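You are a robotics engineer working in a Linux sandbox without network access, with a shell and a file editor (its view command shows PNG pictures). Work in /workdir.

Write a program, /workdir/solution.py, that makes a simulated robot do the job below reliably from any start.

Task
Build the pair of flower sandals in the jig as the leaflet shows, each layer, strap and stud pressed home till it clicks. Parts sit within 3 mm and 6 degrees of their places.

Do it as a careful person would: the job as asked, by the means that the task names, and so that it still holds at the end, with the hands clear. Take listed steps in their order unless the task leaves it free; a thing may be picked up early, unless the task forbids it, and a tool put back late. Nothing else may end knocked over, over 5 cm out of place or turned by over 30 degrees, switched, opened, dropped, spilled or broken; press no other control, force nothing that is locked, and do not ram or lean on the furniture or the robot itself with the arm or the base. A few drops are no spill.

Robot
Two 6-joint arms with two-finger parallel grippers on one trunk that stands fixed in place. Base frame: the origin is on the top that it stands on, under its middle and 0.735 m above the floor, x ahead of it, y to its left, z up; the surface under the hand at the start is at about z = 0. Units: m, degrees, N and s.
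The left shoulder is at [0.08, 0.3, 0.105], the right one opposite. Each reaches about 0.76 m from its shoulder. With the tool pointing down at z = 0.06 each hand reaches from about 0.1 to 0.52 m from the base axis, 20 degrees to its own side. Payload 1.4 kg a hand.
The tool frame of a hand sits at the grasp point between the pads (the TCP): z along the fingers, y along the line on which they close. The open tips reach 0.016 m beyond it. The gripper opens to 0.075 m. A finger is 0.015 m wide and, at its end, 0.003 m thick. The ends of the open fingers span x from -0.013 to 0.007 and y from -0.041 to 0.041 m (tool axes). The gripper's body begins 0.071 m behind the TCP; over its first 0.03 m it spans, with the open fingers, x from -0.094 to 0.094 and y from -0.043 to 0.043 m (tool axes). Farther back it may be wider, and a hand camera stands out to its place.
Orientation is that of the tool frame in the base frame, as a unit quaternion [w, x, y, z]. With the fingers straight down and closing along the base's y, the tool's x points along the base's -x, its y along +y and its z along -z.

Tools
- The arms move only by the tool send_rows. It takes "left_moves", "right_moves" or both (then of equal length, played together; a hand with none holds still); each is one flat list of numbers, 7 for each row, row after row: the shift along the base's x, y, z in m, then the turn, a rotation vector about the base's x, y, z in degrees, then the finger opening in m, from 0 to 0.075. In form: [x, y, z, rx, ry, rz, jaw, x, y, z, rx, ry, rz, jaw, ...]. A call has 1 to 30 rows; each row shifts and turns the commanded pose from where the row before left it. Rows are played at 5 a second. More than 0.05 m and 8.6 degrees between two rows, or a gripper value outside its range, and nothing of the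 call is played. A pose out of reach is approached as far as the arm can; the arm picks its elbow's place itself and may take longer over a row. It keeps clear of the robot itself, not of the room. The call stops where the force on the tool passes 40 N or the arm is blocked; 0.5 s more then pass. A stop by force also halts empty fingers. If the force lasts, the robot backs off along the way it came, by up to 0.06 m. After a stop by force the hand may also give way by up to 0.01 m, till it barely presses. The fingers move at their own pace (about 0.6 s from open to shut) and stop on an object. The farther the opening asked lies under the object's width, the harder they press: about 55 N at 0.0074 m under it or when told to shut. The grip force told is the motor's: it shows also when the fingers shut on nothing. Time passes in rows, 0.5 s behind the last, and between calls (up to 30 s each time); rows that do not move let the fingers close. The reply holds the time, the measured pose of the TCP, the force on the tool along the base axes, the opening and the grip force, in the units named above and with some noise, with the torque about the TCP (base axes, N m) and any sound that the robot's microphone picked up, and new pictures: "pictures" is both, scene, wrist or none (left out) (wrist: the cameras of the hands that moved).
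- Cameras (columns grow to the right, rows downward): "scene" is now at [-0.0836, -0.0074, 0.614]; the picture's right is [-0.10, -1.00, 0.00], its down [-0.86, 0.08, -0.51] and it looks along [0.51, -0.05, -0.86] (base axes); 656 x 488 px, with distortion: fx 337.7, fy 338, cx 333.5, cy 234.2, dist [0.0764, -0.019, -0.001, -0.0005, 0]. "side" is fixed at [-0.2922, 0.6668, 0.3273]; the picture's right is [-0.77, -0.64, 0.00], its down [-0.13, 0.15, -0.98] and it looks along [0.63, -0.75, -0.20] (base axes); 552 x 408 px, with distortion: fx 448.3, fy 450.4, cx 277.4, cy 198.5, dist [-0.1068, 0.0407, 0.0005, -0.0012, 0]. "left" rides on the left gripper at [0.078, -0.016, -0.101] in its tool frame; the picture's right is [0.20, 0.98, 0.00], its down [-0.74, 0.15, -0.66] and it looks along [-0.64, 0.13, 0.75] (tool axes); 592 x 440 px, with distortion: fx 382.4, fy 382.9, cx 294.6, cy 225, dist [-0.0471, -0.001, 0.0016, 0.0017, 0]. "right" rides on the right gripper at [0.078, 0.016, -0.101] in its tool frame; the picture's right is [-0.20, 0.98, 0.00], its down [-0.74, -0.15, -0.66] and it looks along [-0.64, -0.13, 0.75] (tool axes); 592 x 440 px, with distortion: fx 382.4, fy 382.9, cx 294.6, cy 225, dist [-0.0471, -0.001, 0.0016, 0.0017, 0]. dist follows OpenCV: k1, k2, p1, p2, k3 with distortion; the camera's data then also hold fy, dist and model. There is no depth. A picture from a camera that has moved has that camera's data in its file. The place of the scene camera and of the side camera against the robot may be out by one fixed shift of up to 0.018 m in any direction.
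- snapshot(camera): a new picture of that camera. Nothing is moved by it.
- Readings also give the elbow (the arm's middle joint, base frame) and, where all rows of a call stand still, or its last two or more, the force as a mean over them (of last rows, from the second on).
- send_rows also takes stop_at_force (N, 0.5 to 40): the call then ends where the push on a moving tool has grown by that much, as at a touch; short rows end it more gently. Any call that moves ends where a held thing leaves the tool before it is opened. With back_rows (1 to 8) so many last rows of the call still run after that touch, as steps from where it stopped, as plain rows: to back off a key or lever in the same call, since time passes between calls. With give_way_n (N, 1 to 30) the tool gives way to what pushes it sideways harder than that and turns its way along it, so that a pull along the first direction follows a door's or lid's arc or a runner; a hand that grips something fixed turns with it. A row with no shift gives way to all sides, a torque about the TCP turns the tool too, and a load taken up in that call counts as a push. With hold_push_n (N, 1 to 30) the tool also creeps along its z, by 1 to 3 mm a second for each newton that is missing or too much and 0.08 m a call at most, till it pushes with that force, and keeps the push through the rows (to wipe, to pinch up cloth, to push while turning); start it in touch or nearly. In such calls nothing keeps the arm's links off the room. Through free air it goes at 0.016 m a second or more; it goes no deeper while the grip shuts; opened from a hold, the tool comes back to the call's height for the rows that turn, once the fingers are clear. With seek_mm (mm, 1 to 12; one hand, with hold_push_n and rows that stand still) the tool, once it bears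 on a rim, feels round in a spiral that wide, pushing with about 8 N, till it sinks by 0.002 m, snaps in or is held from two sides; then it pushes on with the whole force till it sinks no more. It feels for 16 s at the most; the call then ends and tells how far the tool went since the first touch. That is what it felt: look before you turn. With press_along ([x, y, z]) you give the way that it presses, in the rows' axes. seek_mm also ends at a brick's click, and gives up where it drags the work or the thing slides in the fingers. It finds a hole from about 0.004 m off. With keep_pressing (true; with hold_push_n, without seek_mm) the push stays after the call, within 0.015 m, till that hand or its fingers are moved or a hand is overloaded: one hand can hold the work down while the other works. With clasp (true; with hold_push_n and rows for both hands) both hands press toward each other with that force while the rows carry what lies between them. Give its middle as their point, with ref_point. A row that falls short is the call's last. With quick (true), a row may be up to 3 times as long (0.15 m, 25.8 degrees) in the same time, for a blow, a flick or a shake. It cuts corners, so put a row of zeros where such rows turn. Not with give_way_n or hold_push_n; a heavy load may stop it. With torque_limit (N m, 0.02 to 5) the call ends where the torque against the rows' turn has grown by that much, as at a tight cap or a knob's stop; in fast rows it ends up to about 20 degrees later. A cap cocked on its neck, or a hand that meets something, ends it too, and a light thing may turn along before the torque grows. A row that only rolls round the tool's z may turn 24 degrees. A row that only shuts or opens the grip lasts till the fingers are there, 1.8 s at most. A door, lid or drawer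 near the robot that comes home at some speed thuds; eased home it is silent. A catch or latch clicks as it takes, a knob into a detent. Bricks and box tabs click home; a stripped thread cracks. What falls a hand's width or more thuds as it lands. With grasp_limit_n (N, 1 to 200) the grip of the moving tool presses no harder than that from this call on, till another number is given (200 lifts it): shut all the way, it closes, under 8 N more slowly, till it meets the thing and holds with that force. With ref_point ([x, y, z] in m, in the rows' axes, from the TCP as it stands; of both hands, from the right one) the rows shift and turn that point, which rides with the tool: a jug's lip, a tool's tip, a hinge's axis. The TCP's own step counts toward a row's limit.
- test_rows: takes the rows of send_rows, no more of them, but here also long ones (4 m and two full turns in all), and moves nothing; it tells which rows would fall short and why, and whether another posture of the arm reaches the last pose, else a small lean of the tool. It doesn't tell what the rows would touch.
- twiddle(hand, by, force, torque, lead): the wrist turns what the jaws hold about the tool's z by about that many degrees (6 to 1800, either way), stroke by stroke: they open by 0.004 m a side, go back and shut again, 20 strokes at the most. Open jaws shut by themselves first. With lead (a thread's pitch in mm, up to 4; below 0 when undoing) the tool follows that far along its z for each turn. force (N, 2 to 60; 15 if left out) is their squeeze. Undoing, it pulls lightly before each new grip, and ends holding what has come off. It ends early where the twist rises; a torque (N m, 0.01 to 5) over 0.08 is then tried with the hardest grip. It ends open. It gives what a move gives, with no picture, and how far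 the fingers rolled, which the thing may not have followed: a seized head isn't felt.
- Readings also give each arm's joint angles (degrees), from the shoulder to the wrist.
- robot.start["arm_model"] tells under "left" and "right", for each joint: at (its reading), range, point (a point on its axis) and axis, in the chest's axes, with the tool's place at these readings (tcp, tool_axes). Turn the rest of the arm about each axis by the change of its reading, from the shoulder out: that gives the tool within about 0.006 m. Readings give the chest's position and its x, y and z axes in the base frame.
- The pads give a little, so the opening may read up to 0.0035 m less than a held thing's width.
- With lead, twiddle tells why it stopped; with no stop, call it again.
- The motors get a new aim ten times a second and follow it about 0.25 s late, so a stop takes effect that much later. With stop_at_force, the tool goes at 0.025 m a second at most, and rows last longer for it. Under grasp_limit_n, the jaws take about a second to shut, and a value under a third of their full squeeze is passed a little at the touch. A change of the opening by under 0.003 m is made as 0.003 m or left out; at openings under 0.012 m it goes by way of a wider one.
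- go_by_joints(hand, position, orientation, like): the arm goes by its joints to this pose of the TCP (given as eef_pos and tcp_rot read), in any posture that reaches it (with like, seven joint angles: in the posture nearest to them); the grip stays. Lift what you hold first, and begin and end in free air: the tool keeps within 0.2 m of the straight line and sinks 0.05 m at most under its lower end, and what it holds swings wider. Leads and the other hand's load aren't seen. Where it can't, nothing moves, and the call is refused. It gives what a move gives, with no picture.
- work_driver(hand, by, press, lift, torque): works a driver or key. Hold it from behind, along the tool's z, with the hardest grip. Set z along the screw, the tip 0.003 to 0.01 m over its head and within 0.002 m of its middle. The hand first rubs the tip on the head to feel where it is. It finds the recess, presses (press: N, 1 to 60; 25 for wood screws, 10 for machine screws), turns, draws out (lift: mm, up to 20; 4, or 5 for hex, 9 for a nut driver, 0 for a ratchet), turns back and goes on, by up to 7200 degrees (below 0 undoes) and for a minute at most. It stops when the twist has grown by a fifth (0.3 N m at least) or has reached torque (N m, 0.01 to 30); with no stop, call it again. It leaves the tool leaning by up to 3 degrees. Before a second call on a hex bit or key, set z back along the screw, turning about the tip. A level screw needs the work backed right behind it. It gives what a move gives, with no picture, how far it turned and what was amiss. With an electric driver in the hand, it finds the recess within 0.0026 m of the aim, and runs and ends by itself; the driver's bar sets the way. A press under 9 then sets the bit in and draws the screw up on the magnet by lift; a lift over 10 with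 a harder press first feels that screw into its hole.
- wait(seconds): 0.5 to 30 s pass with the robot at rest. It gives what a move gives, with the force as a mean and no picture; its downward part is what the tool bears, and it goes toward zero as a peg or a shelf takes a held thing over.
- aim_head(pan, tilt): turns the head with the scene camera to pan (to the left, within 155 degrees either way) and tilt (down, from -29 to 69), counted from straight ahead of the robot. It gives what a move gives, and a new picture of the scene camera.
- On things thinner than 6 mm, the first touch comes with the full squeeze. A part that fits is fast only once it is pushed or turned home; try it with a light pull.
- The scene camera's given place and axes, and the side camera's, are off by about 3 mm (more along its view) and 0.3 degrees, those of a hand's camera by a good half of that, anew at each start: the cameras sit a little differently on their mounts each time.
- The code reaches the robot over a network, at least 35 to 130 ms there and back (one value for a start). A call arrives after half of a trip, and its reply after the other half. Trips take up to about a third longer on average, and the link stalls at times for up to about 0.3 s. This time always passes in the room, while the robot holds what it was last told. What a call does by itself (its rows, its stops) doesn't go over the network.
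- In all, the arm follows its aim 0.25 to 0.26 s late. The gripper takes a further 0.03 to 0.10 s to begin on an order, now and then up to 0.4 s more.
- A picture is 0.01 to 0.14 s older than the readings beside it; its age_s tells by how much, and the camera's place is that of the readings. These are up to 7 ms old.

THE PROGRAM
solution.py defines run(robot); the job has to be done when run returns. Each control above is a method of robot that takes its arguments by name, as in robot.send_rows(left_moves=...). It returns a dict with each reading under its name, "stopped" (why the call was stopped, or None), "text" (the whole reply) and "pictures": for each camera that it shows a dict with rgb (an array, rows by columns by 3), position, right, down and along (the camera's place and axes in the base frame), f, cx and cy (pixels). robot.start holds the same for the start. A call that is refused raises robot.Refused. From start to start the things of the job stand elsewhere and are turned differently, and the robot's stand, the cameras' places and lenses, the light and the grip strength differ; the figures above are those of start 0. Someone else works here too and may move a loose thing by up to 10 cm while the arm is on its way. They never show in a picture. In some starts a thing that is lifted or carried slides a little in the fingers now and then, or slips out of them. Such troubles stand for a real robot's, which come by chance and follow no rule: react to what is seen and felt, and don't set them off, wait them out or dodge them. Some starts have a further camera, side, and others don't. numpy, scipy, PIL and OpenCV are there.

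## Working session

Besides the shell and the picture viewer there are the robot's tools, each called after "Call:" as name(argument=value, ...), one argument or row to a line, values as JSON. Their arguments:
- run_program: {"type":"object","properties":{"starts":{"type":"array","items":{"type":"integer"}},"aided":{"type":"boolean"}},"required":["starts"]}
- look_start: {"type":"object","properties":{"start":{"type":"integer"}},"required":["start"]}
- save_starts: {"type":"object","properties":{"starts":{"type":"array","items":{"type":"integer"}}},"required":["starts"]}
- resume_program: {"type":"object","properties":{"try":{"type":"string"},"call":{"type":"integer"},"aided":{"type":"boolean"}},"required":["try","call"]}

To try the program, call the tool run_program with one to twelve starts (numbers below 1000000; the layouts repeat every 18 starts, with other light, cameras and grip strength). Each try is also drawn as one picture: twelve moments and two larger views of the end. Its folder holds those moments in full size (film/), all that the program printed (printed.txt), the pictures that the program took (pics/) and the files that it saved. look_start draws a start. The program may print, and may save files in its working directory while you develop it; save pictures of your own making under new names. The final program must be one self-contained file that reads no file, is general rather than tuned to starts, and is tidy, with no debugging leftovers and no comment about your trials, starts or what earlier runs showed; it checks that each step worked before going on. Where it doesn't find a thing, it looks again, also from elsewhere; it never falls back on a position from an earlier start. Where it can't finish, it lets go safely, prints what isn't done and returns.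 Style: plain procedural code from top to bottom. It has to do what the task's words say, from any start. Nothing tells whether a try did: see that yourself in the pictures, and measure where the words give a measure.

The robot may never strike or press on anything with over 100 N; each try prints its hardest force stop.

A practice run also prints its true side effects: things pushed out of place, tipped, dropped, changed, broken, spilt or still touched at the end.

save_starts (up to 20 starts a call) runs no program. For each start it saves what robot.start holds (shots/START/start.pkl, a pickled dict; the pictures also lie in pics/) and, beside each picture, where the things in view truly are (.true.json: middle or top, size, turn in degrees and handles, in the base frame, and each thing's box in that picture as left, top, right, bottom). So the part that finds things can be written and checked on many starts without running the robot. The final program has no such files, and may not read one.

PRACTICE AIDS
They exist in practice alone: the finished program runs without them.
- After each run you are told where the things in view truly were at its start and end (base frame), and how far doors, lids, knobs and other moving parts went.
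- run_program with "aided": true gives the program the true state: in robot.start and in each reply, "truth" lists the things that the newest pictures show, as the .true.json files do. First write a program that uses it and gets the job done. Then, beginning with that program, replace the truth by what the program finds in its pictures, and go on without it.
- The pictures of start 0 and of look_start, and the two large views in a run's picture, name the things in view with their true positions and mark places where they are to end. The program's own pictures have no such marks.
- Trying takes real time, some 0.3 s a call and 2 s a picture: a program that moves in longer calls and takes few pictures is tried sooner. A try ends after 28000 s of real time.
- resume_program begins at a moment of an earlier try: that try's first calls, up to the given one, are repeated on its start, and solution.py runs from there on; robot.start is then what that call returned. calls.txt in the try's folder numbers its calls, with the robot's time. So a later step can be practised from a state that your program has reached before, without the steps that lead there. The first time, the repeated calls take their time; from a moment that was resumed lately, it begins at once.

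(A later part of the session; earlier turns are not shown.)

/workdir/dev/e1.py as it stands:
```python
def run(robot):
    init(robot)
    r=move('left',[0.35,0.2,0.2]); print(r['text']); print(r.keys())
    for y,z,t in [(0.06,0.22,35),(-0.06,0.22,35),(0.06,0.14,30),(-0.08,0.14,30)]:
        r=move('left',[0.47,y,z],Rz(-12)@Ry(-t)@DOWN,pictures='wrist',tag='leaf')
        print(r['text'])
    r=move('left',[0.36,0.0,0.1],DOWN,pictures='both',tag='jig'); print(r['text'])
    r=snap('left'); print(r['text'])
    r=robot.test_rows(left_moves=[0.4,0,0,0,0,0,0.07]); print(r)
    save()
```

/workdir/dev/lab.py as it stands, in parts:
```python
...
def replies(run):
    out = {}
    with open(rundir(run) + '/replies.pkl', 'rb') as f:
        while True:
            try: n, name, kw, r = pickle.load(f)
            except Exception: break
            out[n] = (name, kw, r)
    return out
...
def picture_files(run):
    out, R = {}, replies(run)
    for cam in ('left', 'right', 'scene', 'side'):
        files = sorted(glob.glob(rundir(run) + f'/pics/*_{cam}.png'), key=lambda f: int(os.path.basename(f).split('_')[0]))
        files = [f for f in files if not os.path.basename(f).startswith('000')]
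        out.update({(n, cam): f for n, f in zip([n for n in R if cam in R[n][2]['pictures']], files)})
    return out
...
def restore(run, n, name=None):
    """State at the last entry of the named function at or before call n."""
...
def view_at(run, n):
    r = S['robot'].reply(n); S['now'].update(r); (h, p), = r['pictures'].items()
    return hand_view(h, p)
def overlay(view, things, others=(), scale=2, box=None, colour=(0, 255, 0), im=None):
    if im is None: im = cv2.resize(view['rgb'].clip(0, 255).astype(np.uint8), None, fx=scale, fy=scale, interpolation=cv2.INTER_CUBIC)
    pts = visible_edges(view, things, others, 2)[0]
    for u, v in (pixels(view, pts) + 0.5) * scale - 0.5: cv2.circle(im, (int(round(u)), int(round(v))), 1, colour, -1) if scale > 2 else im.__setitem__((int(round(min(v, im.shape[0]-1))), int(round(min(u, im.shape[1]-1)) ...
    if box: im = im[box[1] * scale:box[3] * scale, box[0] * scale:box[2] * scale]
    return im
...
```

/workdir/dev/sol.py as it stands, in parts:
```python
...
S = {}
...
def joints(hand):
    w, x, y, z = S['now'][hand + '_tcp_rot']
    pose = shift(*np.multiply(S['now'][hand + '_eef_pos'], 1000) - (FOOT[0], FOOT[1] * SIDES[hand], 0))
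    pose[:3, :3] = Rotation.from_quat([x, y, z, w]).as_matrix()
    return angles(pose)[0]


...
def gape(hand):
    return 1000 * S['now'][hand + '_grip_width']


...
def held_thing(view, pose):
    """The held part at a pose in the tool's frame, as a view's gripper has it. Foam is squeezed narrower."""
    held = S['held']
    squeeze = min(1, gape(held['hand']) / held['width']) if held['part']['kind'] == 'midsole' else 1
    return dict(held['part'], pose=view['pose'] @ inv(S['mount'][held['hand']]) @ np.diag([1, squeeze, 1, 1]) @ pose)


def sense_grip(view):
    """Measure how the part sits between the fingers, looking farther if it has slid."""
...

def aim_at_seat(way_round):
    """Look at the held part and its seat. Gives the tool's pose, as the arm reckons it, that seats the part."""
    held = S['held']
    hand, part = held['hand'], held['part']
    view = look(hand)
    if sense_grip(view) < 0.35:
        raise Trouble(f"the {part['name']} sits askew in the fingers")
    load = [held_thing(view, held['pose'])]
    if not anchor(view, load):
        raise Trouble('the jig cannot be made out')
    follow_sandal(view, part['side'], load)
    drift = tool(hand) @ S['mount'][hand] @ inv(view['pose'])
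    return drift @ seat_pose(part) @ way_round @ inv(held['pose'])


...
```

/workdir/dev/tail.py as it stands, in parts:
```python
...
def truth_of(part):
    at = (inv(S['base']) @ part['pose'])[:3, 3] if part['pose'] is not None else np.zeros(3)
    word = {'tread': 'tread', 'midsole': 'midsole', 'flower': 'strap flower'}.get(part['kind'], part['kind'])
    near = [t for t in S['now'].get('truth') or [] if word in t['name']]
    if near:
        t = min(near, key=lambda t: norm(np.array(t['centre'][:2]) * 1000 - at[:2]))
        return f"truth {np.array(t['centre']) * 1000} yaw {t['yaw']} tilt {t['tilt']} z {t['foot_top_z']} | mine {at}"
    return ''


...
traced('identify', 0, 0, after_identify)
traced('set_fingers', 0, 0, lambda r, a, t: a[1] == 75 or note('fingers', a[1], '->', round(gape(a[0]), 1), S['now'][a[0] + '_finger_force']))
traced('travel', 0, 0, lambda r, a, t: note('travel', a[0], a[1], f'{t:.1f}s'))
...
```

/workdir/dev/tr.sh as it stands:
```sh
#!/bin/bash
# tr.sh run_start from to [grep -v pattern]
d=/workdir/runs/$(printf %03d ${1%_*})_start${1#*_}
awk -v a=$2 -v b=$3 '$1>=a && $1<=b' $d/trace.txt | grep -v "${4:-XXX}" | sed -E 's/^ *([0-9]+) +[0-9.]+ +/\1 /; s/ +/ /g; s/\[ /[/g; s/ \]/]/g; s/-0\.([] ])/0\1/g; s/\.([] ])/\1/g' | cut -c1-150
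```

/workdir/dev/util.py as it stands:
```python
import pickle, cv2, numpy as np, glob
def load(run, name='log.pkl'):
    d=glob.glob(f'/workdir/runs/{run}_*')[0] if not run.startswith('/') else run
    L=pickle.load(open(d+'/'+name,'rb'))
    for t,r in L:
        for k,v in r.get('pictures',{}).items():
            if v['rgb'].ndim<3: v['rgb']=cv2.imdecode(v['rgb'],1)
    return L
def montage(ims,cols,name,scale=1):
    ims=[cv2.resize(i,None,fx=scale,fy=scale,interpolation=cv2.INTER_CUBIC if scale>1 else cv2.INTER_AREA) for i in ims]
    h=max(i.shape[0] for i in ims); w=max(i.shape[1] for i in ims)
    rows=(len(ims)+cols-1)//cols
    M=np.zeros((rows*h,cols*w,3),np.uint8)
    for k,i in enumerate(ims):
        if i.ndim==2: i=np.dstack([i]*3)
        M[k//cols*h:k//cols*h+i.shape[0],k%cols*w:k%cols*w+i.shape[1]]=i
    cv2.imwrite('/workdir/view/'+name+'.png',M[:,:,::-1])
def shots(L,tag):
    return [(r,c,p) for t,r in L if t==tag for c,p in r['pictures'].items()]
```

```bash
cd /workdir/dev; cat ../runs/015_start0/printed.txt | head -30; ./tr.sh 15_0 170 265 "fit "
```

```text
the left arm did not get there: stopped in row 7 (left hand): the held thing left the tool; the commanded pose is now the measured one
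the left footbed slipped out of the fingers
the left toe strap does not sit right
the right toe strap is not where it was
the left stud needs another grasp
Both sandals are built.
170 go [0 0.7 0.7 -0.3 0.1 -0.1] z 38.9 F [2.8 2.3 -0.2]
171 push 5 [-12.4 -46.2 32.1] F [0.1 -0.1 2.4] w 49.7
172 push 12 [-12.8 -45.8 30.2] F [-0.1 -1 10.3] w 49.5
173 fingers 65 -> 64.2 0.0
175 go [1 -1.2 -0.5 0 -0.3 0.2] z 66.3 F [-1 -0.3 0.3]
176 inspect True clicked False truth [305 -86 21] yaw 0.0 tilt 0 z [0.014, 0.028] | mine [305.6 -93.5 14]
176 fit_part left midsole
176 plan left midsole left grip [-17.6 3 19.8 0 -15 0] seating True 0.5s
176 pick left midsole left grip [-17.6 3 19.8 0 -15 0] seating True
177 fingers 68 -> 68.0 0.2
178 travel right [0 -25 62 70 0 0] 0.0s
179 travel left [-21.9 31.6 80 56.6 -2.6 -22.3] 0.1s
180 go [-0.1 0.8 0.3 0 0.1 -0.1] z 54.5 F [-2.4 1.3 -0.6]
181 located [160 168.9 1.2 -0.1 -0.3 -0.3] truth [465 130 9] yaw 0.0 tilt 0 z [0.0, 0.017] | mine [465 121.4 0]
182 go [-0.8 0.7 -0.4 -0.1 -0.3 0.4] z 34.8 F [0.8 0.8 2.1]
183 located [160.2 169.2 1.1 -0.3 -0.4 -0.3] truth [465 130 9] yaw 0.0 tilt 0 z [0.0, 0.017] | mine [465.2 121.7 0]
184 go [1.1 0.2 -0.2 -0.1 0 -0.1] z 23.7 F [-0.1 0.1 -0.6]
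185 go [0.2 0.5 -0.4 -0.1 0 -0.1] z 20.7 F [-1 0.3 0.5]
186 fingers 0 -> 34.5 33.2
187 go [0.1 0.4 2.3 -0.1 -0.1 -0.2] z 52.7 F [0.2 -0.3 -1.4]
188 deliver
188 seat [0 0 0 0 0 0]
188 insert [0 0 0 0 0 0]
189 travel left [-50.2 20.6 91.7 60.5 -9.3 -53] 0.0s
190 go [0.4 -0.6 -0.2 -0.2 0 -0.1] z 60.6 F [-2.5 2.8 -1.2]
191 aim [-1 0.5 -20.8 -1.9 -1.2 -1.7] slip [-1.2 0.2 1.2 1.4 1.7 -2.3]
194 go [0.4 -0.1 -0.7 0 0.2 0.3] z 49.2 F [1.3 -0.8 -0.7]
195 aim [2 0.2 -10.7 0.2 -0.3 -0.3] slip [-2 0 2 1.1 2.2 -1.8]
198 go [-0.3 0.1 0.5 0 -0.2 0] z 48.2 F [-0.9 1.1 -0.5]
199 aim [0.9 0.9 -9.1 0.4 -0.1 0.4] slip [-2.3 -0.3 2.2 0.6 2.2 -2.1]
202 go [-1.5 -0.6 -0.3 0.1 0.2 -0.1] z 47.6 F [-1.2 0.9 0.7]
203 aim [-2.4 -0.9 -9.1 0.1 0.1 -0.1] slip [-2.1 -0.1 2.1 0.7 2.2 -1.9]
205 go [-0.5 0.3 -0.2 0.1 0.1 0] z 47.8 F [2.4 -0.7 1.7]
206 go [-0.2 0.3 -1.5 0.2 0.3 0.1] z 46.3 F [1.4 -2 4.5]
207 go [-0.3 0 -2.1 0.1 0.3 0] z 45.1 F [0.2 1.1 7.6]
208 go [-0.1 0.3 -2.8 0 0.1 -0.1] z 43.8 F [-0.7 1.2 14.3]
209 go [0 0 -3.3 0.1 0.2 0.2] z 42.3 F [-1.8 1 22.9]
210 push 5 [-16.6 47.9 47.5] F [-0.6 3.1 4.5] w 50.1
211 go [-0.5 0.3 1.2 -0.2 -0.1 -0.2] z 48.8 F [-1.2 1.6 2.4]
212 aim [-1.6 0.1 -9.3 -0.6 0.2 -0.3] slip [-2.1 -0.2 2.1 1 2.2 -2.2]
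215 go [-0.5 0.4 -0.1 0.1 0.3 0.2] z 47.4 F [0.5 -1.1 7.2]
216 aim [-1.2 0 -9.6 0.4 -0.1 -0.3] slip [-2.3 -0.3 2.3 0.8 2.4 -2.1]
219 go [-0.2 0.4 -0.5 0 0.4 0.1] z 47.0 F [2.6 0.8 8.3]
220 aim [0.5 0.2 -9.9 0.4 0.3 -0.2] slip [-2.4 -0.2 2.4 0.4 2.6 -1.8]
221 go [0.4 0.1 -2 0.3 0.1 -0.1] z 45.2 F [2.1 -0.4 12.6]
222 go [-0.2 -0.1 -2.5 0.1 0 0.2] z 44.0 F [-0.9 1.8 16.6]
223 go [0.7 -0.1 -2.7 -0.1 -0.1 0.2] z 42.7 F [-0.5 1.9 22]
224 go [1.4 -1.4 -0.4 -0.3 -0.5 0.2] z 41.2 F [-1.3 3 25]
225 push 5 [-17.8 47.1 47.3] F [1.1 -0.6 10.5] w 50.1
226 push 8 [-17.7 46.3 47.5] F [1.2 -0.2 10.1] w 50.1
227 go [0.8 0.8 0.1 0.3 0.1 -0.7] z 47.7 F [1.3 -0.2 9.8]
228 aim [0.2 0.5 -9.6 -0.1 1.4 -0.2] slip [-1.9 0 2.4 0.7 1.3 -1.9]
229 go [-0.3 0.5 -1.7 0.2 -0.2 -0.1] z 45.6 F [-0.1 1.5 10.4]
230 go [0 0.5 -2.3 -0.1 -0.2 0] z 44.4 F [-1.6 2.9 18.1]
231 go [0.2 -0.4 -2.5 0.2 0.1 0.1] z 43.1 F [0.2 1.7 24.8]
232 go [0.9 -1.4 -1.3 0 0 0.2] z 41.6 F [0.6 2.4 25.6]
233 push 5 [-17.7 46.6 47.5] F [-0.6 2.9 7.6] w 50.1
234 push 8 [-17.7 46.4 47.8] F [1.9 -2.2 10.5] w 50.1
235 go [-0.1 0.8 0.4 0.2 0.2 -0.7] z 48.1 F [0.6 -0.9 9.2]
236 aim [0.1 1.6 -9.6 0 0.4 -0.6] slip [-1.8 -0.3 2.5 1 1.1 -2]
239 go [-0.9 0.8 -0.4 0.3 0.2 0.3] z 47.2 F [0.8 0.1 9.9]
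240 aim [0.3 1.9 -10 0.6 -0.3 0.1] slip [-1.9 -0.3 2.6 0.8 1.2 -2.1]
243 go [0.3 1.2 -0.6 0.4 -0.1 0] z 46.6 F [-0.7 0.4 10.6]
244 aim [0.2 1.3 -9.4 0.8 0.1 0.3] slip [-1.9 -0.3 2.6 0.7 1.1 -2.1]
247 go [-0.6 0 -0.1 0.1 0 -0.1] z 46.9 F [1.4 -1.9 15.2]
248 aim [-0.8 1.1 -8.5 -0.2 0.2 0.2] slip [-1.7 -0.2 2.3 1.2 1.1 -2.3]
251 go [-0.4 0.4 0.1 0.1 0.3 -0.1] z 47.5 F [1.1 -2.7 11.5]
252 go [-0.4 -0.2 -1.3 0.4 0.1 -0.2] z 46.0 F [1.9 -2.4 14.1]
253 go [-0.2 0 -2 0.3 0 -0.1] z 44.8 F [-0.5 -0.1 16]
254 go [1.1 0.3 -1.9 -0.2 -0.4 0.1] z 43.5 F [-0.1 0.1 22.9]
255 go [1.2 -0.9 -1.2 0 -0.3 -0.1] z 42.0 F [0.4 -0.2 25.7]
256 push 5 [-16.6 50.4 47.7] F [0.9 -2 8.9] w 50.1
257 !! stopped in row 6 (left hand): it sank and bears again, or is held from two sides; the commanded pose is now the measured one snap 
257 push 8 [-17.7 47.9 43.2] F [-0.6 -0.5 -0.4] w 50.1
258 fingers 68 -> 68.1 0.1
259 go [0.6 -1.5 2 -0.2 -0.2 0.2] z 77.4 F [0.2 -0.7 -1.4]
260 inspect True clicked True truth [305 6 31] yaw -2.0 tilt 0 z [0.022, 0.039] | mine [304.3 -2.4 22]
260 fit_part right midsole
260 plan right midsole right grip [-13.5 -3 18.5 0 0 0] seating True 0.5s
260 pick right midsole right grip [-13.5 -3 18.5 0 0 0] seating True
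261 fingers 68 -> 67.5 0.1
262 travel left [0 -25 62 70 0 0] 0.0s
263 travel right [12.3 27.2 86.4 61.9 -1.8 10.5] 0.1s
264 go [-1.2 0.1 0.2 0.1 0.1 -0.1] z 53.5 F [-2.2 0.1 0.5]
265 located [125.5 -172.6 0.2 -0.1 -0.1 5.4] truth [430 -213 9] yaw 5.0 tilt 0 z [0.0, 0.017] | mine [430.5 -220.1 0]
```

```bash
cd /workdir/dev; cat > q1.py <<'E'
from lab import *
R=replies('15_0')
for n in list(range(184,216))+list(range(255,259))+list(range(266,300)):
    name,kw,r=R[n]
    h='left' if 'left_moves' in kw else 'right'
    print(n,h,round(r[h+'_grip_width']*1000,1),r[h+'_finger_force'],np.array(r[h+'_eef_pos'])*1000, {k:v for k,v in kw.items() if 'moves' not in k}, [ (t['centre'],t['foot_top_z']) for t in r.get('truth') or [] if 'midsole' in t['name'] and kw.get('pictures')])
E
python q1.py | cut -c1-220
```

```text
184 left 68.0 0.0 [445.1 134.7  20.7] {} []
185 left 68.0 0.0 [446.4 134.4  18. ] {} []
186 left 34.5 33.2 [446.8 134.7  17.2] {'grasp_limit_n': 40} []
187 left 34.5 32.8 [446.7 134.6  47.3] {} []
188 left 34.5 32.8 [446.7 134.6  47.3] {'pictures': 'wrist'} [([0.463, 0.129, 0.038], [0.028, 0.048]), ([0.43, -0.213, 0.009], [0.0, 0.017])]
189 left 33.4 31.8 [290.8  13.9  71.2] {} []
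190 left 49.4 36.9 [288.1  14.   59.9] {} []
191 left 50.1 36.0 [287.8  13.8  60.1] {'pictures': 'wrist'} [([0.306, 0.005, 0.049], [0.039, 0.06]), ([0.43, -0.213, 0.009], [0.0, 0.017])]
192 left 50.1 36.1 [286.3  13.9  47.4] {} []
193 left 50.1 36.2 [286.2  13.9  47.4] {} []
194 left 50.1 35.9 [286.3  14.2  48.7] {} []
195 left 50.1 36.4 [286.3  14.2  48.7] {'pictures': 'wrist'} [([0.305, 0.005, 0.038], [0.029, 0.048]), ([0.43, -0.213, 0.009], [0.0, 0.017])]
196 left 50.1 36.7 [288.   13.3  47.8] {} []
197 left 50.1 36.4 [287.9  14.1  46.2] {} []
198 left 50.1 36.0 [288.6  14.3  46.5] {} []
199 left 50.1 36.0 [288.6  14.3  46.5] {'pictures': 'wrist'} [([0.307, 0.005, 0.037], [0.027, 0.046]), ([0.43, -0.213, 0.009], [0.0, 0.017])]
200 left 50.1 36.5 [288.5  14.3  46.7] {} []
201 left 50.1 36.8 [291.   15.5  47.1] {} []
202 left 50.1 36.2 [291.   15.8  46.6] {} []
203 left 50.1 37.0 [291.   15.8  46.6] {'pictures': 'wrist'} [([0.309, 0.006, 0.037], [0.027, 0.047]), ([0.43, -0.213, 0.009], [0.0, 0.017])]
204 left 50.1 36.0 [289.4  14.9  46.7] {} []
205 left 50.1 36.4 [289.2  14.7  46.7] {} []
206 left 50.1 36.4 [288.9  14.7  46.5] {} []
207 left 50.1 36.2 [289.   15.   45.9] {} []
208 left 50.1 36.7 [288.8  14.7  45.3] {} []
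209 left 50.1 36.3 [288.6  14.9  44.3] {} []
210 left 50.1 36.2 [288.8  14.4  46.2] {'hold_push_n': 5, 'press_along': [0, 0, -1]} []
211 left 50.1 36.3 [289.2  14.7  46.4] {} []
212 left 50.1 36.5 [289.2  14.7  46.4] {'pictures': 'wrist'} [([0.309, 0.006, 0.037], [0.027, 0.047]), ([0.43, -0.213, 0.009], [0.0, 0.017])]
213 left 50.1 36.4 [288.9  14.8  46.3] {} []
214 left 50.1 36.4 [288.7  14.6  46.3] {} []
215 left 50.1 36.1 [288.1  14.3  46.2] {} []
255 left 50.1 36.3 [286.5  17.5  41.7] {} []
256 left 50.1 36.5 [288.1  16.9  46.1] {'hold_push_n': 5, 'press_along': [0, 0, -1]} []
257 left 50.1 36.6 [287.   14.5  41.6] {'hold_push_n': 8, 'press_along': [0, 0, -1], 'seek_mm': 2.5} []
258 left 68.1 0.1 [286.4  14.9  41.1] {} []
266 right 67.5 0.0 [ 416. -211.   34.] {} []
267 right 67.5 0.0 [ 416. -211.   34.] {'pictures': 'wrist'} [([0.305, 0.006, 0.031], [0.022, 0.039]), ([0.43, -0.213, 0.009], [0.0, 0.017])]
268 right 67.5 0.1 [ 415.9 -212.6   23.4] {} []
269 right 67.5 0.2 [ 415.7 -213.2   18.9] {} []
270 right 38.4 22.3 [ 416.3 -212.8   17.9] {'grasp_limit_n': 40} []
271 right 36.7 29.4 [ 414.8 -213.3   50. ] {} []
272 right 36.7 29.2 [ 414.8 -213.4   50.1] {'pictures': 'wrist'} [([0.305, 0.006, 0.031], [0.022, 0.039]), ([0.427, -0.214, 0.041], [0.031, 0.051])]
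273 right 36.7 29.6 [286.2 -75.4  73. ] {} []
274 right 52.3 47.9 [287.4 -73.7  62.5] {} []
275 right 53.2 33.4 [287.6 -73.5  62.7] {'pictures': 'wrist'} [([0.305, 0.006, 0.031], [0.022, 0.039]), ([0.309, -0.087, 0.051], [0.04, 0.062])]
276 right 53.2 33.2 [285.1 -73.3  51.6] {} []
277 right 53.2 33.7 [285.2 -73.3  51.6] {'pictures': 'wrist'} [([0.305, 0.006, 0.031], [0.022, 0.039]), ([0.307, -0.086, 0.04], [0.031, 0.049])]
278 right 53.2 34.0 [285.  -73.   49.7] {} []
279 right 53.2 33.2 [285.3 -73.1  48.2] {} []
280 right 53.2 33.3 [284.5 -73.1  46.5] {} []
281 right 53.2 34.3 [284.1 -72.9  45.6] {} []
282 right 53.2 33.2 [284.  -72.4  45. ] {'hold_push_n': 5, 'press_along': [0, 0, -1]} []
283 right 53.2 33.9 [285.4 -73.3  48.5] {} []
284 right 53.2 33.3 [285.8 -72.1  51.3] {} []
285 right 53.2 33.3 [285.8 -72.1  51.3] {'pictures': 'wrist'} [([0.305, 0.006, 0.031], [0.022, 0.039]), ([0.307, -0.084, 0.04], [0.029, 0.05])]
286 right 53.2 32.9 [286.2 -72.8  51.9] {} []
287 right 53.2 33.5 [286.8 -74.   51.8] {} []
288 right 53.2 32.8 [285.7 -73.5  51.1] {} []
289 right 53.2 33.2 [285.7 -73.5  51.1] {'pictures': 'wrist'} [([0.305, 0.006, 0.031], [0.022, 0.039]), ([0.307, -0.086, 0.04], [0.03, 0.05])]
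290 right 53.0 33.5 [283.7 -74.1  47.9] {} []
291 right 53.0 33.0 [285.4 -72.7  49.2] {} []
292 right 53.0 33.2 [286.2 -73.1  47.8] {} []
293 right 53.0 32.9 [285.5 -72.4  47. ] {} []
294 right 53.0 32.8 [285.2 -72.5  46.6] {'hold_push_n': 5, 'press_along': [0, 0, -1]} []
295 right 53.0 31.8 [285.4 -75.9  42.4] {'hold_push_n': 8, 'press_along': [0, 0, -1], 'seek_mm': 2.5} []
296 right 53.0 32.0 [285.2 -76.   42.5] {'hold_push_n': 10, 'press_along': [0, 0, -1]} []
297 right 52.9 31.8 [284.9 -76.1  41.3] {'hold_push_n': 16, 'press_along': [0, 0, -1]} []
298 right 67.9 0.2 [286.9 -76.3  36.1] {} []
299 right 67.9 0.1 [287.6 -76.3  69.1] {} []
```

```bash
cd /workdir/dev; ./tr.sh 15_0 265 400 "fit \|travel\|plan "
```

```text
265 located [125.5 -172.6 0.2 -0.1 -0.1 5.4] truth [430 -213 9] yaw 5.0 tilt 0 z [0.0, 0.017] | mine [430.5 -220.1 0]
266 go [-0.4 -0.8 -0.4 0 -0.1 0.5] z 32.7 F [-0.7 0.7 0.8]
267 located [125.6 -173.8 0.1 -0.1 -0.1 5.1] truth [430 -213 9] yaw 5.0 tilt 0 z [0.0, 0.017] | mine [430.6 -221.3 0]
268 go [-0.2 -0.4 -1 0 -0.1 -0.2] z 21.6 F [0.4 -0.1 0.7]
269 go [0 0.2 0.5 0 -0.1 -0.2] z 18.6 F [0 0 0.9]
270 fingers 0 -> 38.4 22.3
271 go [1 0.3 1.5 -0.1 0 -0.1] z 50.6 F [-1.6 0 -1.7]
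272 deliver
272 seat [0 0 0 0 0 0]
272 insert [0 0 0 0 0 0]
274 go [-0.6 -0.2 -0.7 0.4 -0.1 -0.1] z 59.5 F [-3.5 -2.7 -0.5]
275 aim [-2 0.1 -20.4 0.5 -0.9 3.4] slip [0.3 -0.2 1.2 2 0.2 -0.6]
276 go [0.2 0.2 -0.1 0 -0.1 0.2] z 48.9 F [-2.1 -1.4 0]
277 aim [0 0.2 -9.5 -0.9 -0.2 1.2] slip [0.1 -0.6 1.3 3.2 0.4 -1.4]
278 go [0 0 -0.4 -0.1 0.1 0] z 46.9 F [-1.4 -0.4 -0.4]
279 go [-0.3 0.1 -0.1 -0.1 0.1 0] z 45.7 F [-0.1 -0.1 0.7]
280 go [0.5 0.2 0.3 -0.1 0 0.1] z 44.4 F [0.2 0.2 0.8]
281 go [0.8 0 -0.5 0.5 -0.1 -0.4] z 42.9 F [-2.2 -2.5 0.9]
282 push 5 [-14.2 -46.8 42.8] F [0.1 -0.8 5.6] w 53.2
284 go [-0.8 -0.9 0.5 -0.1 0.1 -0.2] z 49.4 F [0 -0.6 -1.3]
285 aim [0 -1.2 -9.3 -0.2 0.3 -0.4] slip [0.2 -0.5 1.2 3.4 0.2 -1.4]
288 go [0.2 0.1 -0.3 0 -0.3 0.1] z 48.5 F [0.5 -0.9 -0.3]
289 aim [-0.6 0.3 -8.9 0.3 0 0.1] slip [0.3 -0.6 1 3 0.1 -1.4]
290 go [1.3 1 1.7 0.4 -0.3 0] z 47.4 F [2.3 1.1 -0.1]
291 go [-0.3 -0.4 -0.5 -0.1 0.3 0.1] z 46.2 F [0.8 0.6 -0.4]
292 go [-1.1 -0.1 -0.5 -0.1 -0.1 -0.3] z 44.9 F [0.4 1.2 1.2]
293 go [-0.4 -0.7 -1.1 -0.5 0.2 -0.1] z 43.4 F [1.8 1.6 6]
294 push 5 [-13.3 -46.8 44] F [1.4 1.9 7.7] w 53.0
295 push 8 [-13.6 -49.7 39.6] F [2.8 2.7 11.9] w 53.0
296 push 10 [-13.8 -49.8 39.7] F [-0.8 0.9 10.8] w 53.0
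297 !! None snap 
297 push 16 [-14.1 -49.9 38.5] F [1.4 1.1 17.2] w 52.9
298 fingers 68 -> 67.9 0.2
299 go [0 -0.1 1.9 0 -0.1 0] z 68.3 F [0.7 -0.1 -1.2]
300 inspect True clicked True truth [305 -86 31] yaw 0.0 tilt 0 z [0.022, 0.039] | mine [304.3 -93.6 22]
300 fit_part left cushion
300 pick left cushion left grip [0.7 1.3 22.8 0 0 60] seating True
301 fingers 38 -> 38.1 0.0
304 go [0 -0.3 0.2 0.1 0 0] z 57.8 F [0.6 -0.3 0.9]
305 located [53 135.4 0.1 0 0 1] truth [357 96 7] yaw 61.0 tilt 0 z [0.0, 0.013] | mine [358 87.9 0]
306 go [0 -1.1 -0.2 0.1 0 0] z 36.9 F [-0.5 -0.1 1]
307 located [52.9 135.5 0 0 0 1] truth [357 96 7] yaw 61.0 tilt 0 z [0.0, 0.013] | mine [357.9 88 0]
308 go [0.4 0.1 -0.7 0.1 0.1 0.2] z 25.8 F [0.4 1 0.7]
309 go [0.3 -0.1 0.3 -0.3 -0.3 -0.4] z 22.8 F [-1.3 1.1 -0.4]
310 fingers 0 -> 23.1 33.2
311 go [-1.3 0.1 2.6 -0.2 -0.2 0.2] z 54.8 F [1.2 -0.1 0]
312 deliver
312 seat [0 0 0 0 0 150]
312 insert [0 0 0 0 0 150]
315 go [-1.4 0.8 0.8 -0.4 -0.2 -0.1] z 71.9 F [-0.2 -0.2 0.1]
316 aim [0.7 1.9 -18.9 -0.8 1.1 0] slip [-0.4 0.1 0.1 -1.5 0.9 0]
319 go [0.2 1 -0.2 0.1 0.1 -0.1] z 61.1 F [0.7 -0.3 0.4]
320 aim [-1 0.3 -8.6 0.5 -0.5 -0.2] slip [-0.4 0.1 0.1 -0.9 0.5 0]
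323 go [0 -0.6 0.7 -0.1 0.2 -0.1] z 61.6 F [1.7 -2.3 0.7]
324 aim [0.1 -0.7 -8.2 0.2 0 -0.1] slip [-0.4 0.1 0.1 -0.6 0.5 0]
325 go [-0.2 -0.8 -0.5 0.2 0 -0.1] z 60.2 F [0 -0.3 -0.2]
326 go [-0.7 0.5 0.1 -0.1 -0.1 0.1] z 59.0 F [-0.4 0.9 -0.2]
327 go [-0.5 0.3 0 -0.1 0.1 0.2] z 57.7 F [0.9 -0.8 0.1]
328 go [0.2 -0.3 0.3 -0.1 0.1 -0.1] z 56.2 F [-1.4 3 -1]
329 push 5 [-49.6 47.7 55.1] F [0.2 -1.4 7] w 23.1
330 push 12 [-49.2 47.8 54.3] F [-2.2 -1.6 10.3] w 23.1
331 fingers 38 -> 38.0 0.0
332 go [-1.8 -0.6 2.7 0.2 0.1 -0.1] z 86.4 F [-0.1 -0.2 -1.5]
333 inspect True clicked False truth [257 8 36] yaw -151.0 tilt 0 z [0.029, 0.042] | mine [257.3 0.3 28.8]
333 fit_part right cushion
333 pick right cushion right grip [1.5 0 22.8 0 0 0] seating True
334 fingers 38 -> 37.8 0.1
337 go [0.1 -0.5 0.1 -0.2 0 -0.2] z 57.8 F [-0.2 -1.7 -0.8]
338 located [-159.9 38.6 -0.1 0 0 2.9] truth [146 -3 7] yaw -145.0 tilt 0 z [0.0, 0.013] | mine [145.1 -8.9 0]
339 go [-0.2 0.2 -0.8 0 -0.1 0.6] z 36.7 F [0.7 0.2 0.6]
340 located [-160.6 38.5 -0.1 0 0 2.4] truth [146 -3 7] yaw -145.0 tilt 0 z [0.0, 0.013] | mine [144.4 -9 0]
341 go [0.3 0.7 -0.8 0 -0.1 -0.2] z 25.7 F [0.4 -0.2 0.8]
342 go [0 -0.6 0.3 0 0 -0.2] z 22.7 F [0.5 0.1 1.3]
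343 fingers 0 -> 23.0 33.2
344 go [0 -0.3 1.5 0 -0.1 -0.2] z 54.7 F [0.2 -0.3 -0.3]
345 deliver
345 seat [0 0 0 0 0 135]
345 insert [0 0 0 0 0 135]
347 go [-0.6 -0.2 0.4 0.2 -0.1 -0.2] z 72.5 F [1.5 1.9 1.2]
348 aim [0.5 -0.5 -19.8 0.4 0.2 -0.1] slip [0.9 -0.2 -0.6 0.1 1.4 0]
351 go [1 0.7 0.3 -0.1 0.1 -0.2] z 61.3 F [0.8 1.7 -0.2]
352 aim [0 1.2 -8 0 0.1 0.1] slip [0.7 -0.1 -0.5 0.1 1.3 0]
353 go [-0.3 0.1 0.3 -0.1 0.2 0.1] z 61.9 F [-0.2 -1.7 0]
354 aim [-0.5 0.8 -9.3 -1.2 -0.8 -0.1] slip [0.8 0 -0.3 0.1 -0.2 0]
357 go [-0.3 0.1 0.4 0.1 0.1 -0.1] z 61.3 F [0.4 1.4 1]
358 aim [1.4 -1.3 -6.9 -0.5 1.1 -0.2] slip [1.8 -0.3 -2 -1 0 0.1]
361 go [0.3 0.6 0.5 0 -0.5 0] z 63.0 F [-1.3 -0.3 -1.5]
362 go [0.1 0.2 0.2 0.1 0 -0.1] z 61.5 F [0.2 -1.5 0]
363 go [0.1 0.2 -1 0.1 0 -0.1] z 60.3 F [-0.7 -0.5 -0.5]
364 go [-0.4 -0.7 -0.3 0 0 -0.1] z 59.0 F [-0.1 -0.4 0.6]
365 go [0.3 -0.4 0 0.1 -0.1 -0.2] z 57.5 F [0 -0.6 1]
366 push 5 [-47.3 -47.5 54.1] F [-0.1 2.6 -0.6] w 23.0
367 push 12 [-47.6 -47.9 50.2] F [-3.3 0.2 13] w 23.0
368 fingers 38 -> 37.8 0.2
370 go [0.1 -1.5 -0.7 0 0 -0.4] z 84.5 F [-0.5 0 -0.9]
371 inspect True clicked False truth [258 -87 36] yaw -14.0 tilt 0 z [0.029, 0.042] | mine [257.1 -95.2 28.8]
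371 fit_part left footbed
371 pick left footbed left grip [26.4 0.3 18.3 0 -15 0] seating True
375 go [-0.7 0.8 0 0.2 0.2 0] z 65.0 F [1.2 0.6 0.9]
376 located [-69.9 306.7 12.2 -0.1 0 -19.3] truth [235 268 16] yaw -19.0 tilt 0 z [0.012, 0.019] | mine [235.1 259.2 12]
377 go [0.5 0.3 0.4 0.1 0.3 0.1] z 44.3 F [-1.3 0.7 0.3]
378 located [-70 306.8 12.3 -0.2 -0.1 -19.2] truth [235 268 16] yaw -19.0 tilt 0 z [0.012, 0.019] | mine [235 259.3 12]
379 go [0.2 -0.3 0.5 -0.3 -0.4 -0.1] z 33.6 F [-1.4 -0.3 1]
380 go [0.3 -0.3 0.3 -0.3 -0.1 -0.2] z 30.6 F [1.6 0 -0.8]
381 fingers 0 -> 65.9 33.3
382 go [-0.1 0.4 0.8 0 0.1 0.1] z 62.6 F [1.4 0.9 -1.8]
383 deliver
383 seat [0 0 0 0 0 0]
383 insert [0 0 0 0 0 0]
384 !! stopped in row 7 (left hand): the held thing left the tool; the commanded pose is now the measured one None 
384 back_off
384 fit_part left footbed
384 deliver
384 seat [0 0 0 0 0 0]
384 insert [0 0 0 0 0 0]
385 back_off
386 fingers 14 -> 14.0 0.1
386 fit_part left footbed
386 search left footbed
386 survey array(32, 3)
390 identify 1.4s
390 left footbed [-9.1 170.7 0 0 0 -10.8]
390 right footbed [-70.9 -303.5 12 0 0 -11.6]
390 left toe strap [55.6 349 10.9 -125.1 -20.4 -126.7]
390 right toe strap [181.7 -370.2 10.9 8.9 -90.3 22.5]
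390 left instep strap [231.1 257.6 9.8 16.4 -88.5 -3.4]
390 right instep strap [139.8 -284.9 9.8 -21.7 -87.3 -2.1]
390 left flower [272.9 275.4 0 0 0 -4.9]
390 right flower [100.5 252.4 0 0 0 27.3]
390 left stud [143.8 75.3 0 0 0 1.9]
390 right stud [131.9 -49.3 0 0 0 -0.8]
390 pick left footbed left grip [-17.6 3 18.3 0 -15 0] seating True
391 fingers 67 -> 67.2 0.1
394 go [1 -0.1 0.4 -0.1 -0.1 0] z 53.0 F [-0.1 0.9 0.9]
395 located [-6.3 178.9 0.4 0.2 -0.1 -1.1] truth [299 139 4] yaw -1.0 tilt 0 z [0.0, 0.007] | mine [298.7 131.4 0]
396 go [0.5 0.1 0.1 0.2 -0.1 0.2] z 32.5 F [-1 0.2 0.9]
397 located [-6.1 179.1 0.2 0 -0.1 -1] truth [299 139 4] yaw -1.0 tilt 0 z [0.0, 0.007] | mine [298.9 131.6 0]
398 go [-0.3 -0.5 0.5 -0.3 -0.2 0.1] z 21.4 F [-0.7 -0.1 -0.9]
399 go [0.1 -0.2 0.2 -0.1 0.2 -0.4] z 18.5 F [0.1 -0.5 1]
400 fingers 0 -> 50.2 33.3
```

```bash
cd /workdir/dev; ./tr.sh 15_0 400 560 "fit \|travel\|plan \|fingers\|right .*\[\|located" | grep -v "^[0-9]* go" | cut -c1-130; ./tr.sh 15_0 496 516 "XX" | head -60
```

```text
402 deliver
402 seat [0 0 0 0 0 0]
402 insert [0 0 0 0 0 0]
405 aim [0.7 0.1 -21.2 -0.4 0 0.2] slip [0.9 -0.6 0.7 0.2 0 -3.9]
409 aim [-0.2 0 -9.5 0.1 0 -0.2] slip [0.9 -0.6 0.7 0.1 0 -3.9]
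414 push 5 [-19.8 48.1 54.2] F [0.9 0.2 6.7] w 49.7
415 push 10 [-19.3 48.4 53.6] F [0.9 -1.8 11.1] w 49.7
416 !! None snap 
416 push 16 [-19.7 48.4 51.9] F [-0.1 -0.2 17.2] w 49.7
419 inspect True clicked True truth [306 6 39] yaw -1.0 tilt 0 z [0.035, 0.042] | mine [304.5 -1.5 35]
419 fit_part right footbed
432 deliver
432 seat [0 0 0 0 0 0]
432 insert [0 0 0 0 0 0]
435 aim [1.8 -0.6 -22 0.4 0.4 -0.5] slip [0.1 0.3 -0.3 0.6 -0.2 -0.1]
437 aim [-0.2 0 -10.9 0.5 0.3 0] slip [0.1 0.3 -0.2 0.4 -0.3 -0.1]
442 push 5 [30.1 -46.9 52.6] F [3.2 2.1 5.5] w 65.9
443 push 10 [29.4 -46.4 51.1] F [1.1 -0.2 10.7] w 65.9
444 !! None snap 
444 push 16 [30 -46.3 49.9] F [3.5 2.3 16.3] w 65.9
447 inspect True clicked True truth [305 -86 39] yaw 0.0 tilt 0 z [0.035, 0.042] | mine [304.4 -93.4 35]
447 fit_part left toe strap
447 pick left toe strap left grip [13.9 23 12.7 -113.8 24.6 -113.8] seating False
460 deliver
460 put_down [-40.8 261 11.7 79 -58 69.3] [-40.8 261 10.9 79 -58 69.3]
478 deliver
478 put_down [-99.4 -178.7 7.6 4.3 -2.3 123.7] [-99.4 -178.7 6 0 0 123.8]
494 deliver
494 seat [0 0 0 0 0 0]
494 insert [0 0 0 0 0 0]
497 aim [-0.2 1.1 -17.3 -1.6 -1.2 -2.7] slip [1.9 0.7 -2.1 1.8 0.9 2.2]
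500 aim [-2.3 1.2 -9.1 -0.1 0.3 0.3] slip [2.4 0.7 -2.5 1.9 0.5 2.2]
504 aim [0.4 -0.4 -8.6 0 -0.6 -0.9] slip [2.1 1 -2.3 2.2 1.1 3.1]
509 push 5 [25.1 47.1 65.1] F [4.1 3 6.9] w 53.6
510 push 10 [24.4 47.2 63.4] F [0.7 0.8 9.7] w 53.6
511 push 16 [24 47.1 62.4] F [2.4 1.1 16.3] w 53.6
512 push 22 [23.3 47 61.4] F [1.8 -1.2 20.7] w 53.6
515 inspect False clicked False truth [358 7 54] yaw -96.0 tilt 91 z [0.035, 0.072] | mine [336.7 -1.6 41.9]
515 TROUBLE seat the left toe strap does not sit right
515 back_off
516 fit_part left toe strap
516 search left toe strap
516 survey array(32, 3)
518 identify 0.2s
518 left toe strap [35.8 46.4 52.8 -8.5 89.6 -5.1]
518 left instep strap [231.1 257.6 9.8 16.4 -88.5 -3.4]
518 left flower [272.9 275.4 0 0 0 -4.9]
518 left stud [143.8 75.3 0 0 0 1.9]
518 pick left toe strap left grip [-16.9 0 -2.4 0 -112 0] seating False
532 deliver
532 put_down [-97 233.2 11.7 68.9 73.6 -79.2] [-97 233.2 10.9 68.9 73.6 -79.2]
552 deliver
552 put_down [-14.7 -223.5 7.6 -3.5 2.9 99.3] [-14.7 -223.5 6 0 0 99.3]
496 go [0.6 1.3 0.5 0.2 -0.4 -0.1] z 80.1 F [-2.3 -0.3 -2.5]
497 fit toe strap 1 q=0.48 n=105 [-0.7 0.2 0.9 -0.4 0.9 -0.6]
497 fit toe strap 1 q=0.55 n=107 [-1.9 0.7 2.1 -1.8 0.9 -2.2]
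497 fit jig 9 q=0.84 n=395 [-0.1 1 0.4 0.1 0 0.3]
497 fit tread 4 q=0.99 n=85 [0.2 0 -0.1 0 0 -0.1]
497 aim [-0.2 1.1 -17.3 -1.6 -1.2 -2.7] slip [1.9 0.7 -2.1 1.8 0.9 2.2]
499 go [-0.1 -0.4 -0.3 0.2 0 0.1] z 71.3 F [-1.8 -2.6 -0.4]
500 fit toe strap 1 q=0.50 n=106 [-0.5 -0.1 0.4 -0.2 -0.4 0]
500 fit toe strap 1 q=0.49 n=106 [0.4 -0.2 -0.3 0.7 0.3 0.9]
500 fit jig 9 q=0.83 n=412 [0.6 -1 -1 -0.1 0.1 0.1]
500 fit tread 4 q=0.86 n=105 [0 0 -0.1 0 0 0]
500 aim [-2.3 1.2 -9.1 -0.1 0.3 0.3] slip [2.4 0.7 -2.5 1.9 0.5 2.2]
503 go [-0.6 -0.7 -1.1 0.2 0 -0.1] z 71.6 F [-2 -1.6 -0.5]
504 fit toe strap 1 q=0.51 n=108 [-0.2 0.2 0.2 -0.4 0.1 -0.9]
504 fit toe strap 1 q=0.53 n=110 [-0.3 0.2 0.4 -0.3 0.3 -0.9]
504 fit jig 9 q=0.83 n=414 [0.4 -0.8 -1 0 0.2 0.2]
504 fit tread 4 q=0.83 n=115 [0 0 -0.1 0 0 0.1]
504 aim [0.4 -0.4 -8.6 0 -0.6 -0.9] slip [2.1 1 -2.3 2.2 1.1 3.1]
505 go [0.4 0.1 0.2 -0.2 -0.3 -0.3] z 70.1 F [0.2 0.5 -0.3]
506 go [-0.4 -0.2 -0.6 -0.2 0 -0.4] z 68.9 F [-0.9 -1.6 -0.5]
507 go [-0.8 -0.1 -1.1 0.2 -0.1 0.3] z 67.6 F [-2.3 -1.8 -1.3]
508 go [0.7 -0.3 0.1 0.1 0.5 0.2] z 66.1 F [2.1 1.2 3.8]
509 push 5 [25.1 47.1 65.1] F [4.1 3 6.9] w 53.6
510 push 10 [24.4 47.2 63.4] F [0.7 0.8 9.7] w 53.6
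511 push 16 [24 47.1 62.4] F [2.4 1.1 16.3] w 53.6
512 push 22 [23.3 47 61.4] F [1.8 -1.2 20.7] w 53.6
513 fingers 69 -> 68.5 0.1
514 go [-0.4 0.1 2.2 -0.1 0 -0.1] z 86.2 F [-0.9 -1.5 -1.4]
515 fit jig 9 q=0.76 n=463 [0 -0.6 -0.6 -0.1 0.2 0.1]
515 fit tread 4 q=0.70 n=145 [0 0 -0.1 0 0 -0.1]
515 fit toe strap 1 q=0.28 n=109 [3.9 0.2 -0.1 -0.8 0.4 0]
515 inspect False clicked False truth [358 7 54] yaw -96.0 tilt 91 z [0.035, 0.072] | mine [336.7 -1.6 41.9]
515 TROUBLE seat the left toe strap does not sit right
515 back_off
516 fit_part left toe strap
516 search left toe strap
516 survey array(32, 3)
```

```bash
cd /workdir/dev; cat > q2.py <<'E'
from lab import *
run='15_0'
R=replies(run)
ims=[]
for n in (494,504,515):
    print(n,[(t['name'],t['centre'],t['yaw'],t['tilt'],t['foot_top_z']) for t in R[n][2].get('truth') or [] if 'toe' in t['name']])
ns=[n for n in R if R[n][1].get('pictures')=='wrist' and 560<n<590]
print(ns)
for n in ns: print(n,[(t['name'],t['centre'],t['yaw'],t['tilt'],t['foot_top_z']) for t in R[n][2].get('truth') or [] if 'toe' in t['name']])
for n in (504,ns[-3]):
    restore(run,n,'aim_at_seat'); v=view_at(run,n); sense_grip(v)
    ims.append(overlay(v,[held_thing(v,S['held']['pose'])],scale=3,box=(170,120,420,330)))
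montage(ims,2,'/workdir/view/a.png',1)
E
python q2.py; cat util.py | head -30
```

```text
494 [('left toe strap', [0.205, -0.219, 0.055], 127.0, 0, [0.031, 0.079]), ('right toe strap', [0.468, -0.413, 0.011], 120.0, 91, [-0.007, 0.03])]
504 [('left toe strap', [0.329, 0.006, 0.072], -2.0, 2, [0.047, 0.097]), ('right toe strap', [0.468, -0.413, 0.011], 120.0, 91, [-0.007, 0.03])]
515 [('left toe strap', [0.358, 0.007, 0.054], -96.0, 91, [0.035, 0.072]), ('right toe strap', [0.468, -0.413, 0.011], 120.0, 91, [-0.007, 0.03])]
[562, 564, 571, 574, 576, 587]
562 [('left toe strap', [0.29, -0.262, 0.024], 101.0, 0, [0.0, 0.048]), ('right toe strap', [0.468, -0.413, 0.011], 120.0, 91, [-0.007, 0.03])]
564 [('left toe strap', [0.29, -0.262, 0.024], 101.0, 0, [0.0, 0.048]), ('right toe strap', [0.468, -0.413, 0.011], 120.0, 91, [-0.007, 0.03])]
571 [('left toe strap', [0.29, -0.262, 0.055], 101.0, 1, [0.031, 0.079]), ('right toe strap', [0.468, -0.413, 0.011], 120.0, 91, [-0.007, 0.03])]
574 [('left toe strap', [0.332, 0.003, 0.079], 0.0, 1, [0.055, 0.103]), ('right toe strap', [0.468, -0.413, 0.011], 120.0, 91, [-0.007, 0.03])]
576 [('left toe strap', [0.332, 0.007, 0.07], 0.0, 0, [0.046, 0.094]), ('right toe strap', [0.468, -0.413, 0.011], 120.0, 91, [-0.007, 0.03])]
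587 [('left toe strap', [0.332, 0.007, 0.06], 0.0, 0, [0.036, 0.084]), ('right toe strap', [0.468, -0.413, 0.011], 120.0, 91, [-0.007, 0.03])]
 503  881.1 fit toe strap 1 q=0.51 n=108 [-0.2  0.2  0.2 -0.4  0.1 -0.9]
 503  881.1 fit toe strap 1 q=0.53 n=110 [-0.3  0.2  0.4 -0.3  0.3 -0.9]
 573  995.9 fit toe strap 1 q=0.60 n=102 [-0.2 -0.1  0.1  0.   1.   0.2]
 573  995.9 fit toe strap 1 q=0.55 n=106 [-0.7  0.1  1.1 -0.5  1.3 -0.1]
import pickle, cv2, numpy as np, glob
def load(run, name='log.pkl'):
    d=glob.glob(f'/workdir/runs/{run}_*')[0] if not run.startswith('/') else run
    L=pickle.load(open(d+'/'+name,'rb'))
    for t,r in L:
        for k,v in r.get('pictures',{}).items():
            if v['rgb'].ndim<3: v['rgb']=cv2.imdecode(v['rgb'],1)
    return L
def montage(ims,cols,name,scale=1):
    ims=[cv2.resize(i,None,fx=scale,fy=scale,interpolation=cv2.INTER_CUBIC if scale>1 else cv2.INTER_AREA) for i in ims]
    h=max(i.shape[0] for i in ims); w=max(i.shape[1] for i in ims)
    rows=(len(ims)+cols-1)//cols
    M=np.zeros((rows*h,cols*w,3),np.uint8)
    for k,i in enumerate(ims):
        if i.ndim==2: i=np.dstack([i]*3)
        M[k//cols*h:k//cols*h+i.shape[0],k%cols*w:k%cols*w+i.shape[1]]=i
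    cv2.imwrite('/workdir/view/'+name+'.png',M[:,:,::-1])
def shots(L,tag):
    return [(r,c,p) for t,r in L if t==tag for c,p in r['pictures'].items()]
```

```bash
cd /workdir/dev; sed -i "s#'/workdir/view/a.png'#'a'#" q2.py; python q2.py >/dev/null; ls -la ../view/a.png
```

```text
-rw-r--r-- 1 agent agent 921581 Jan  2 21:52 ../view/a.png
```

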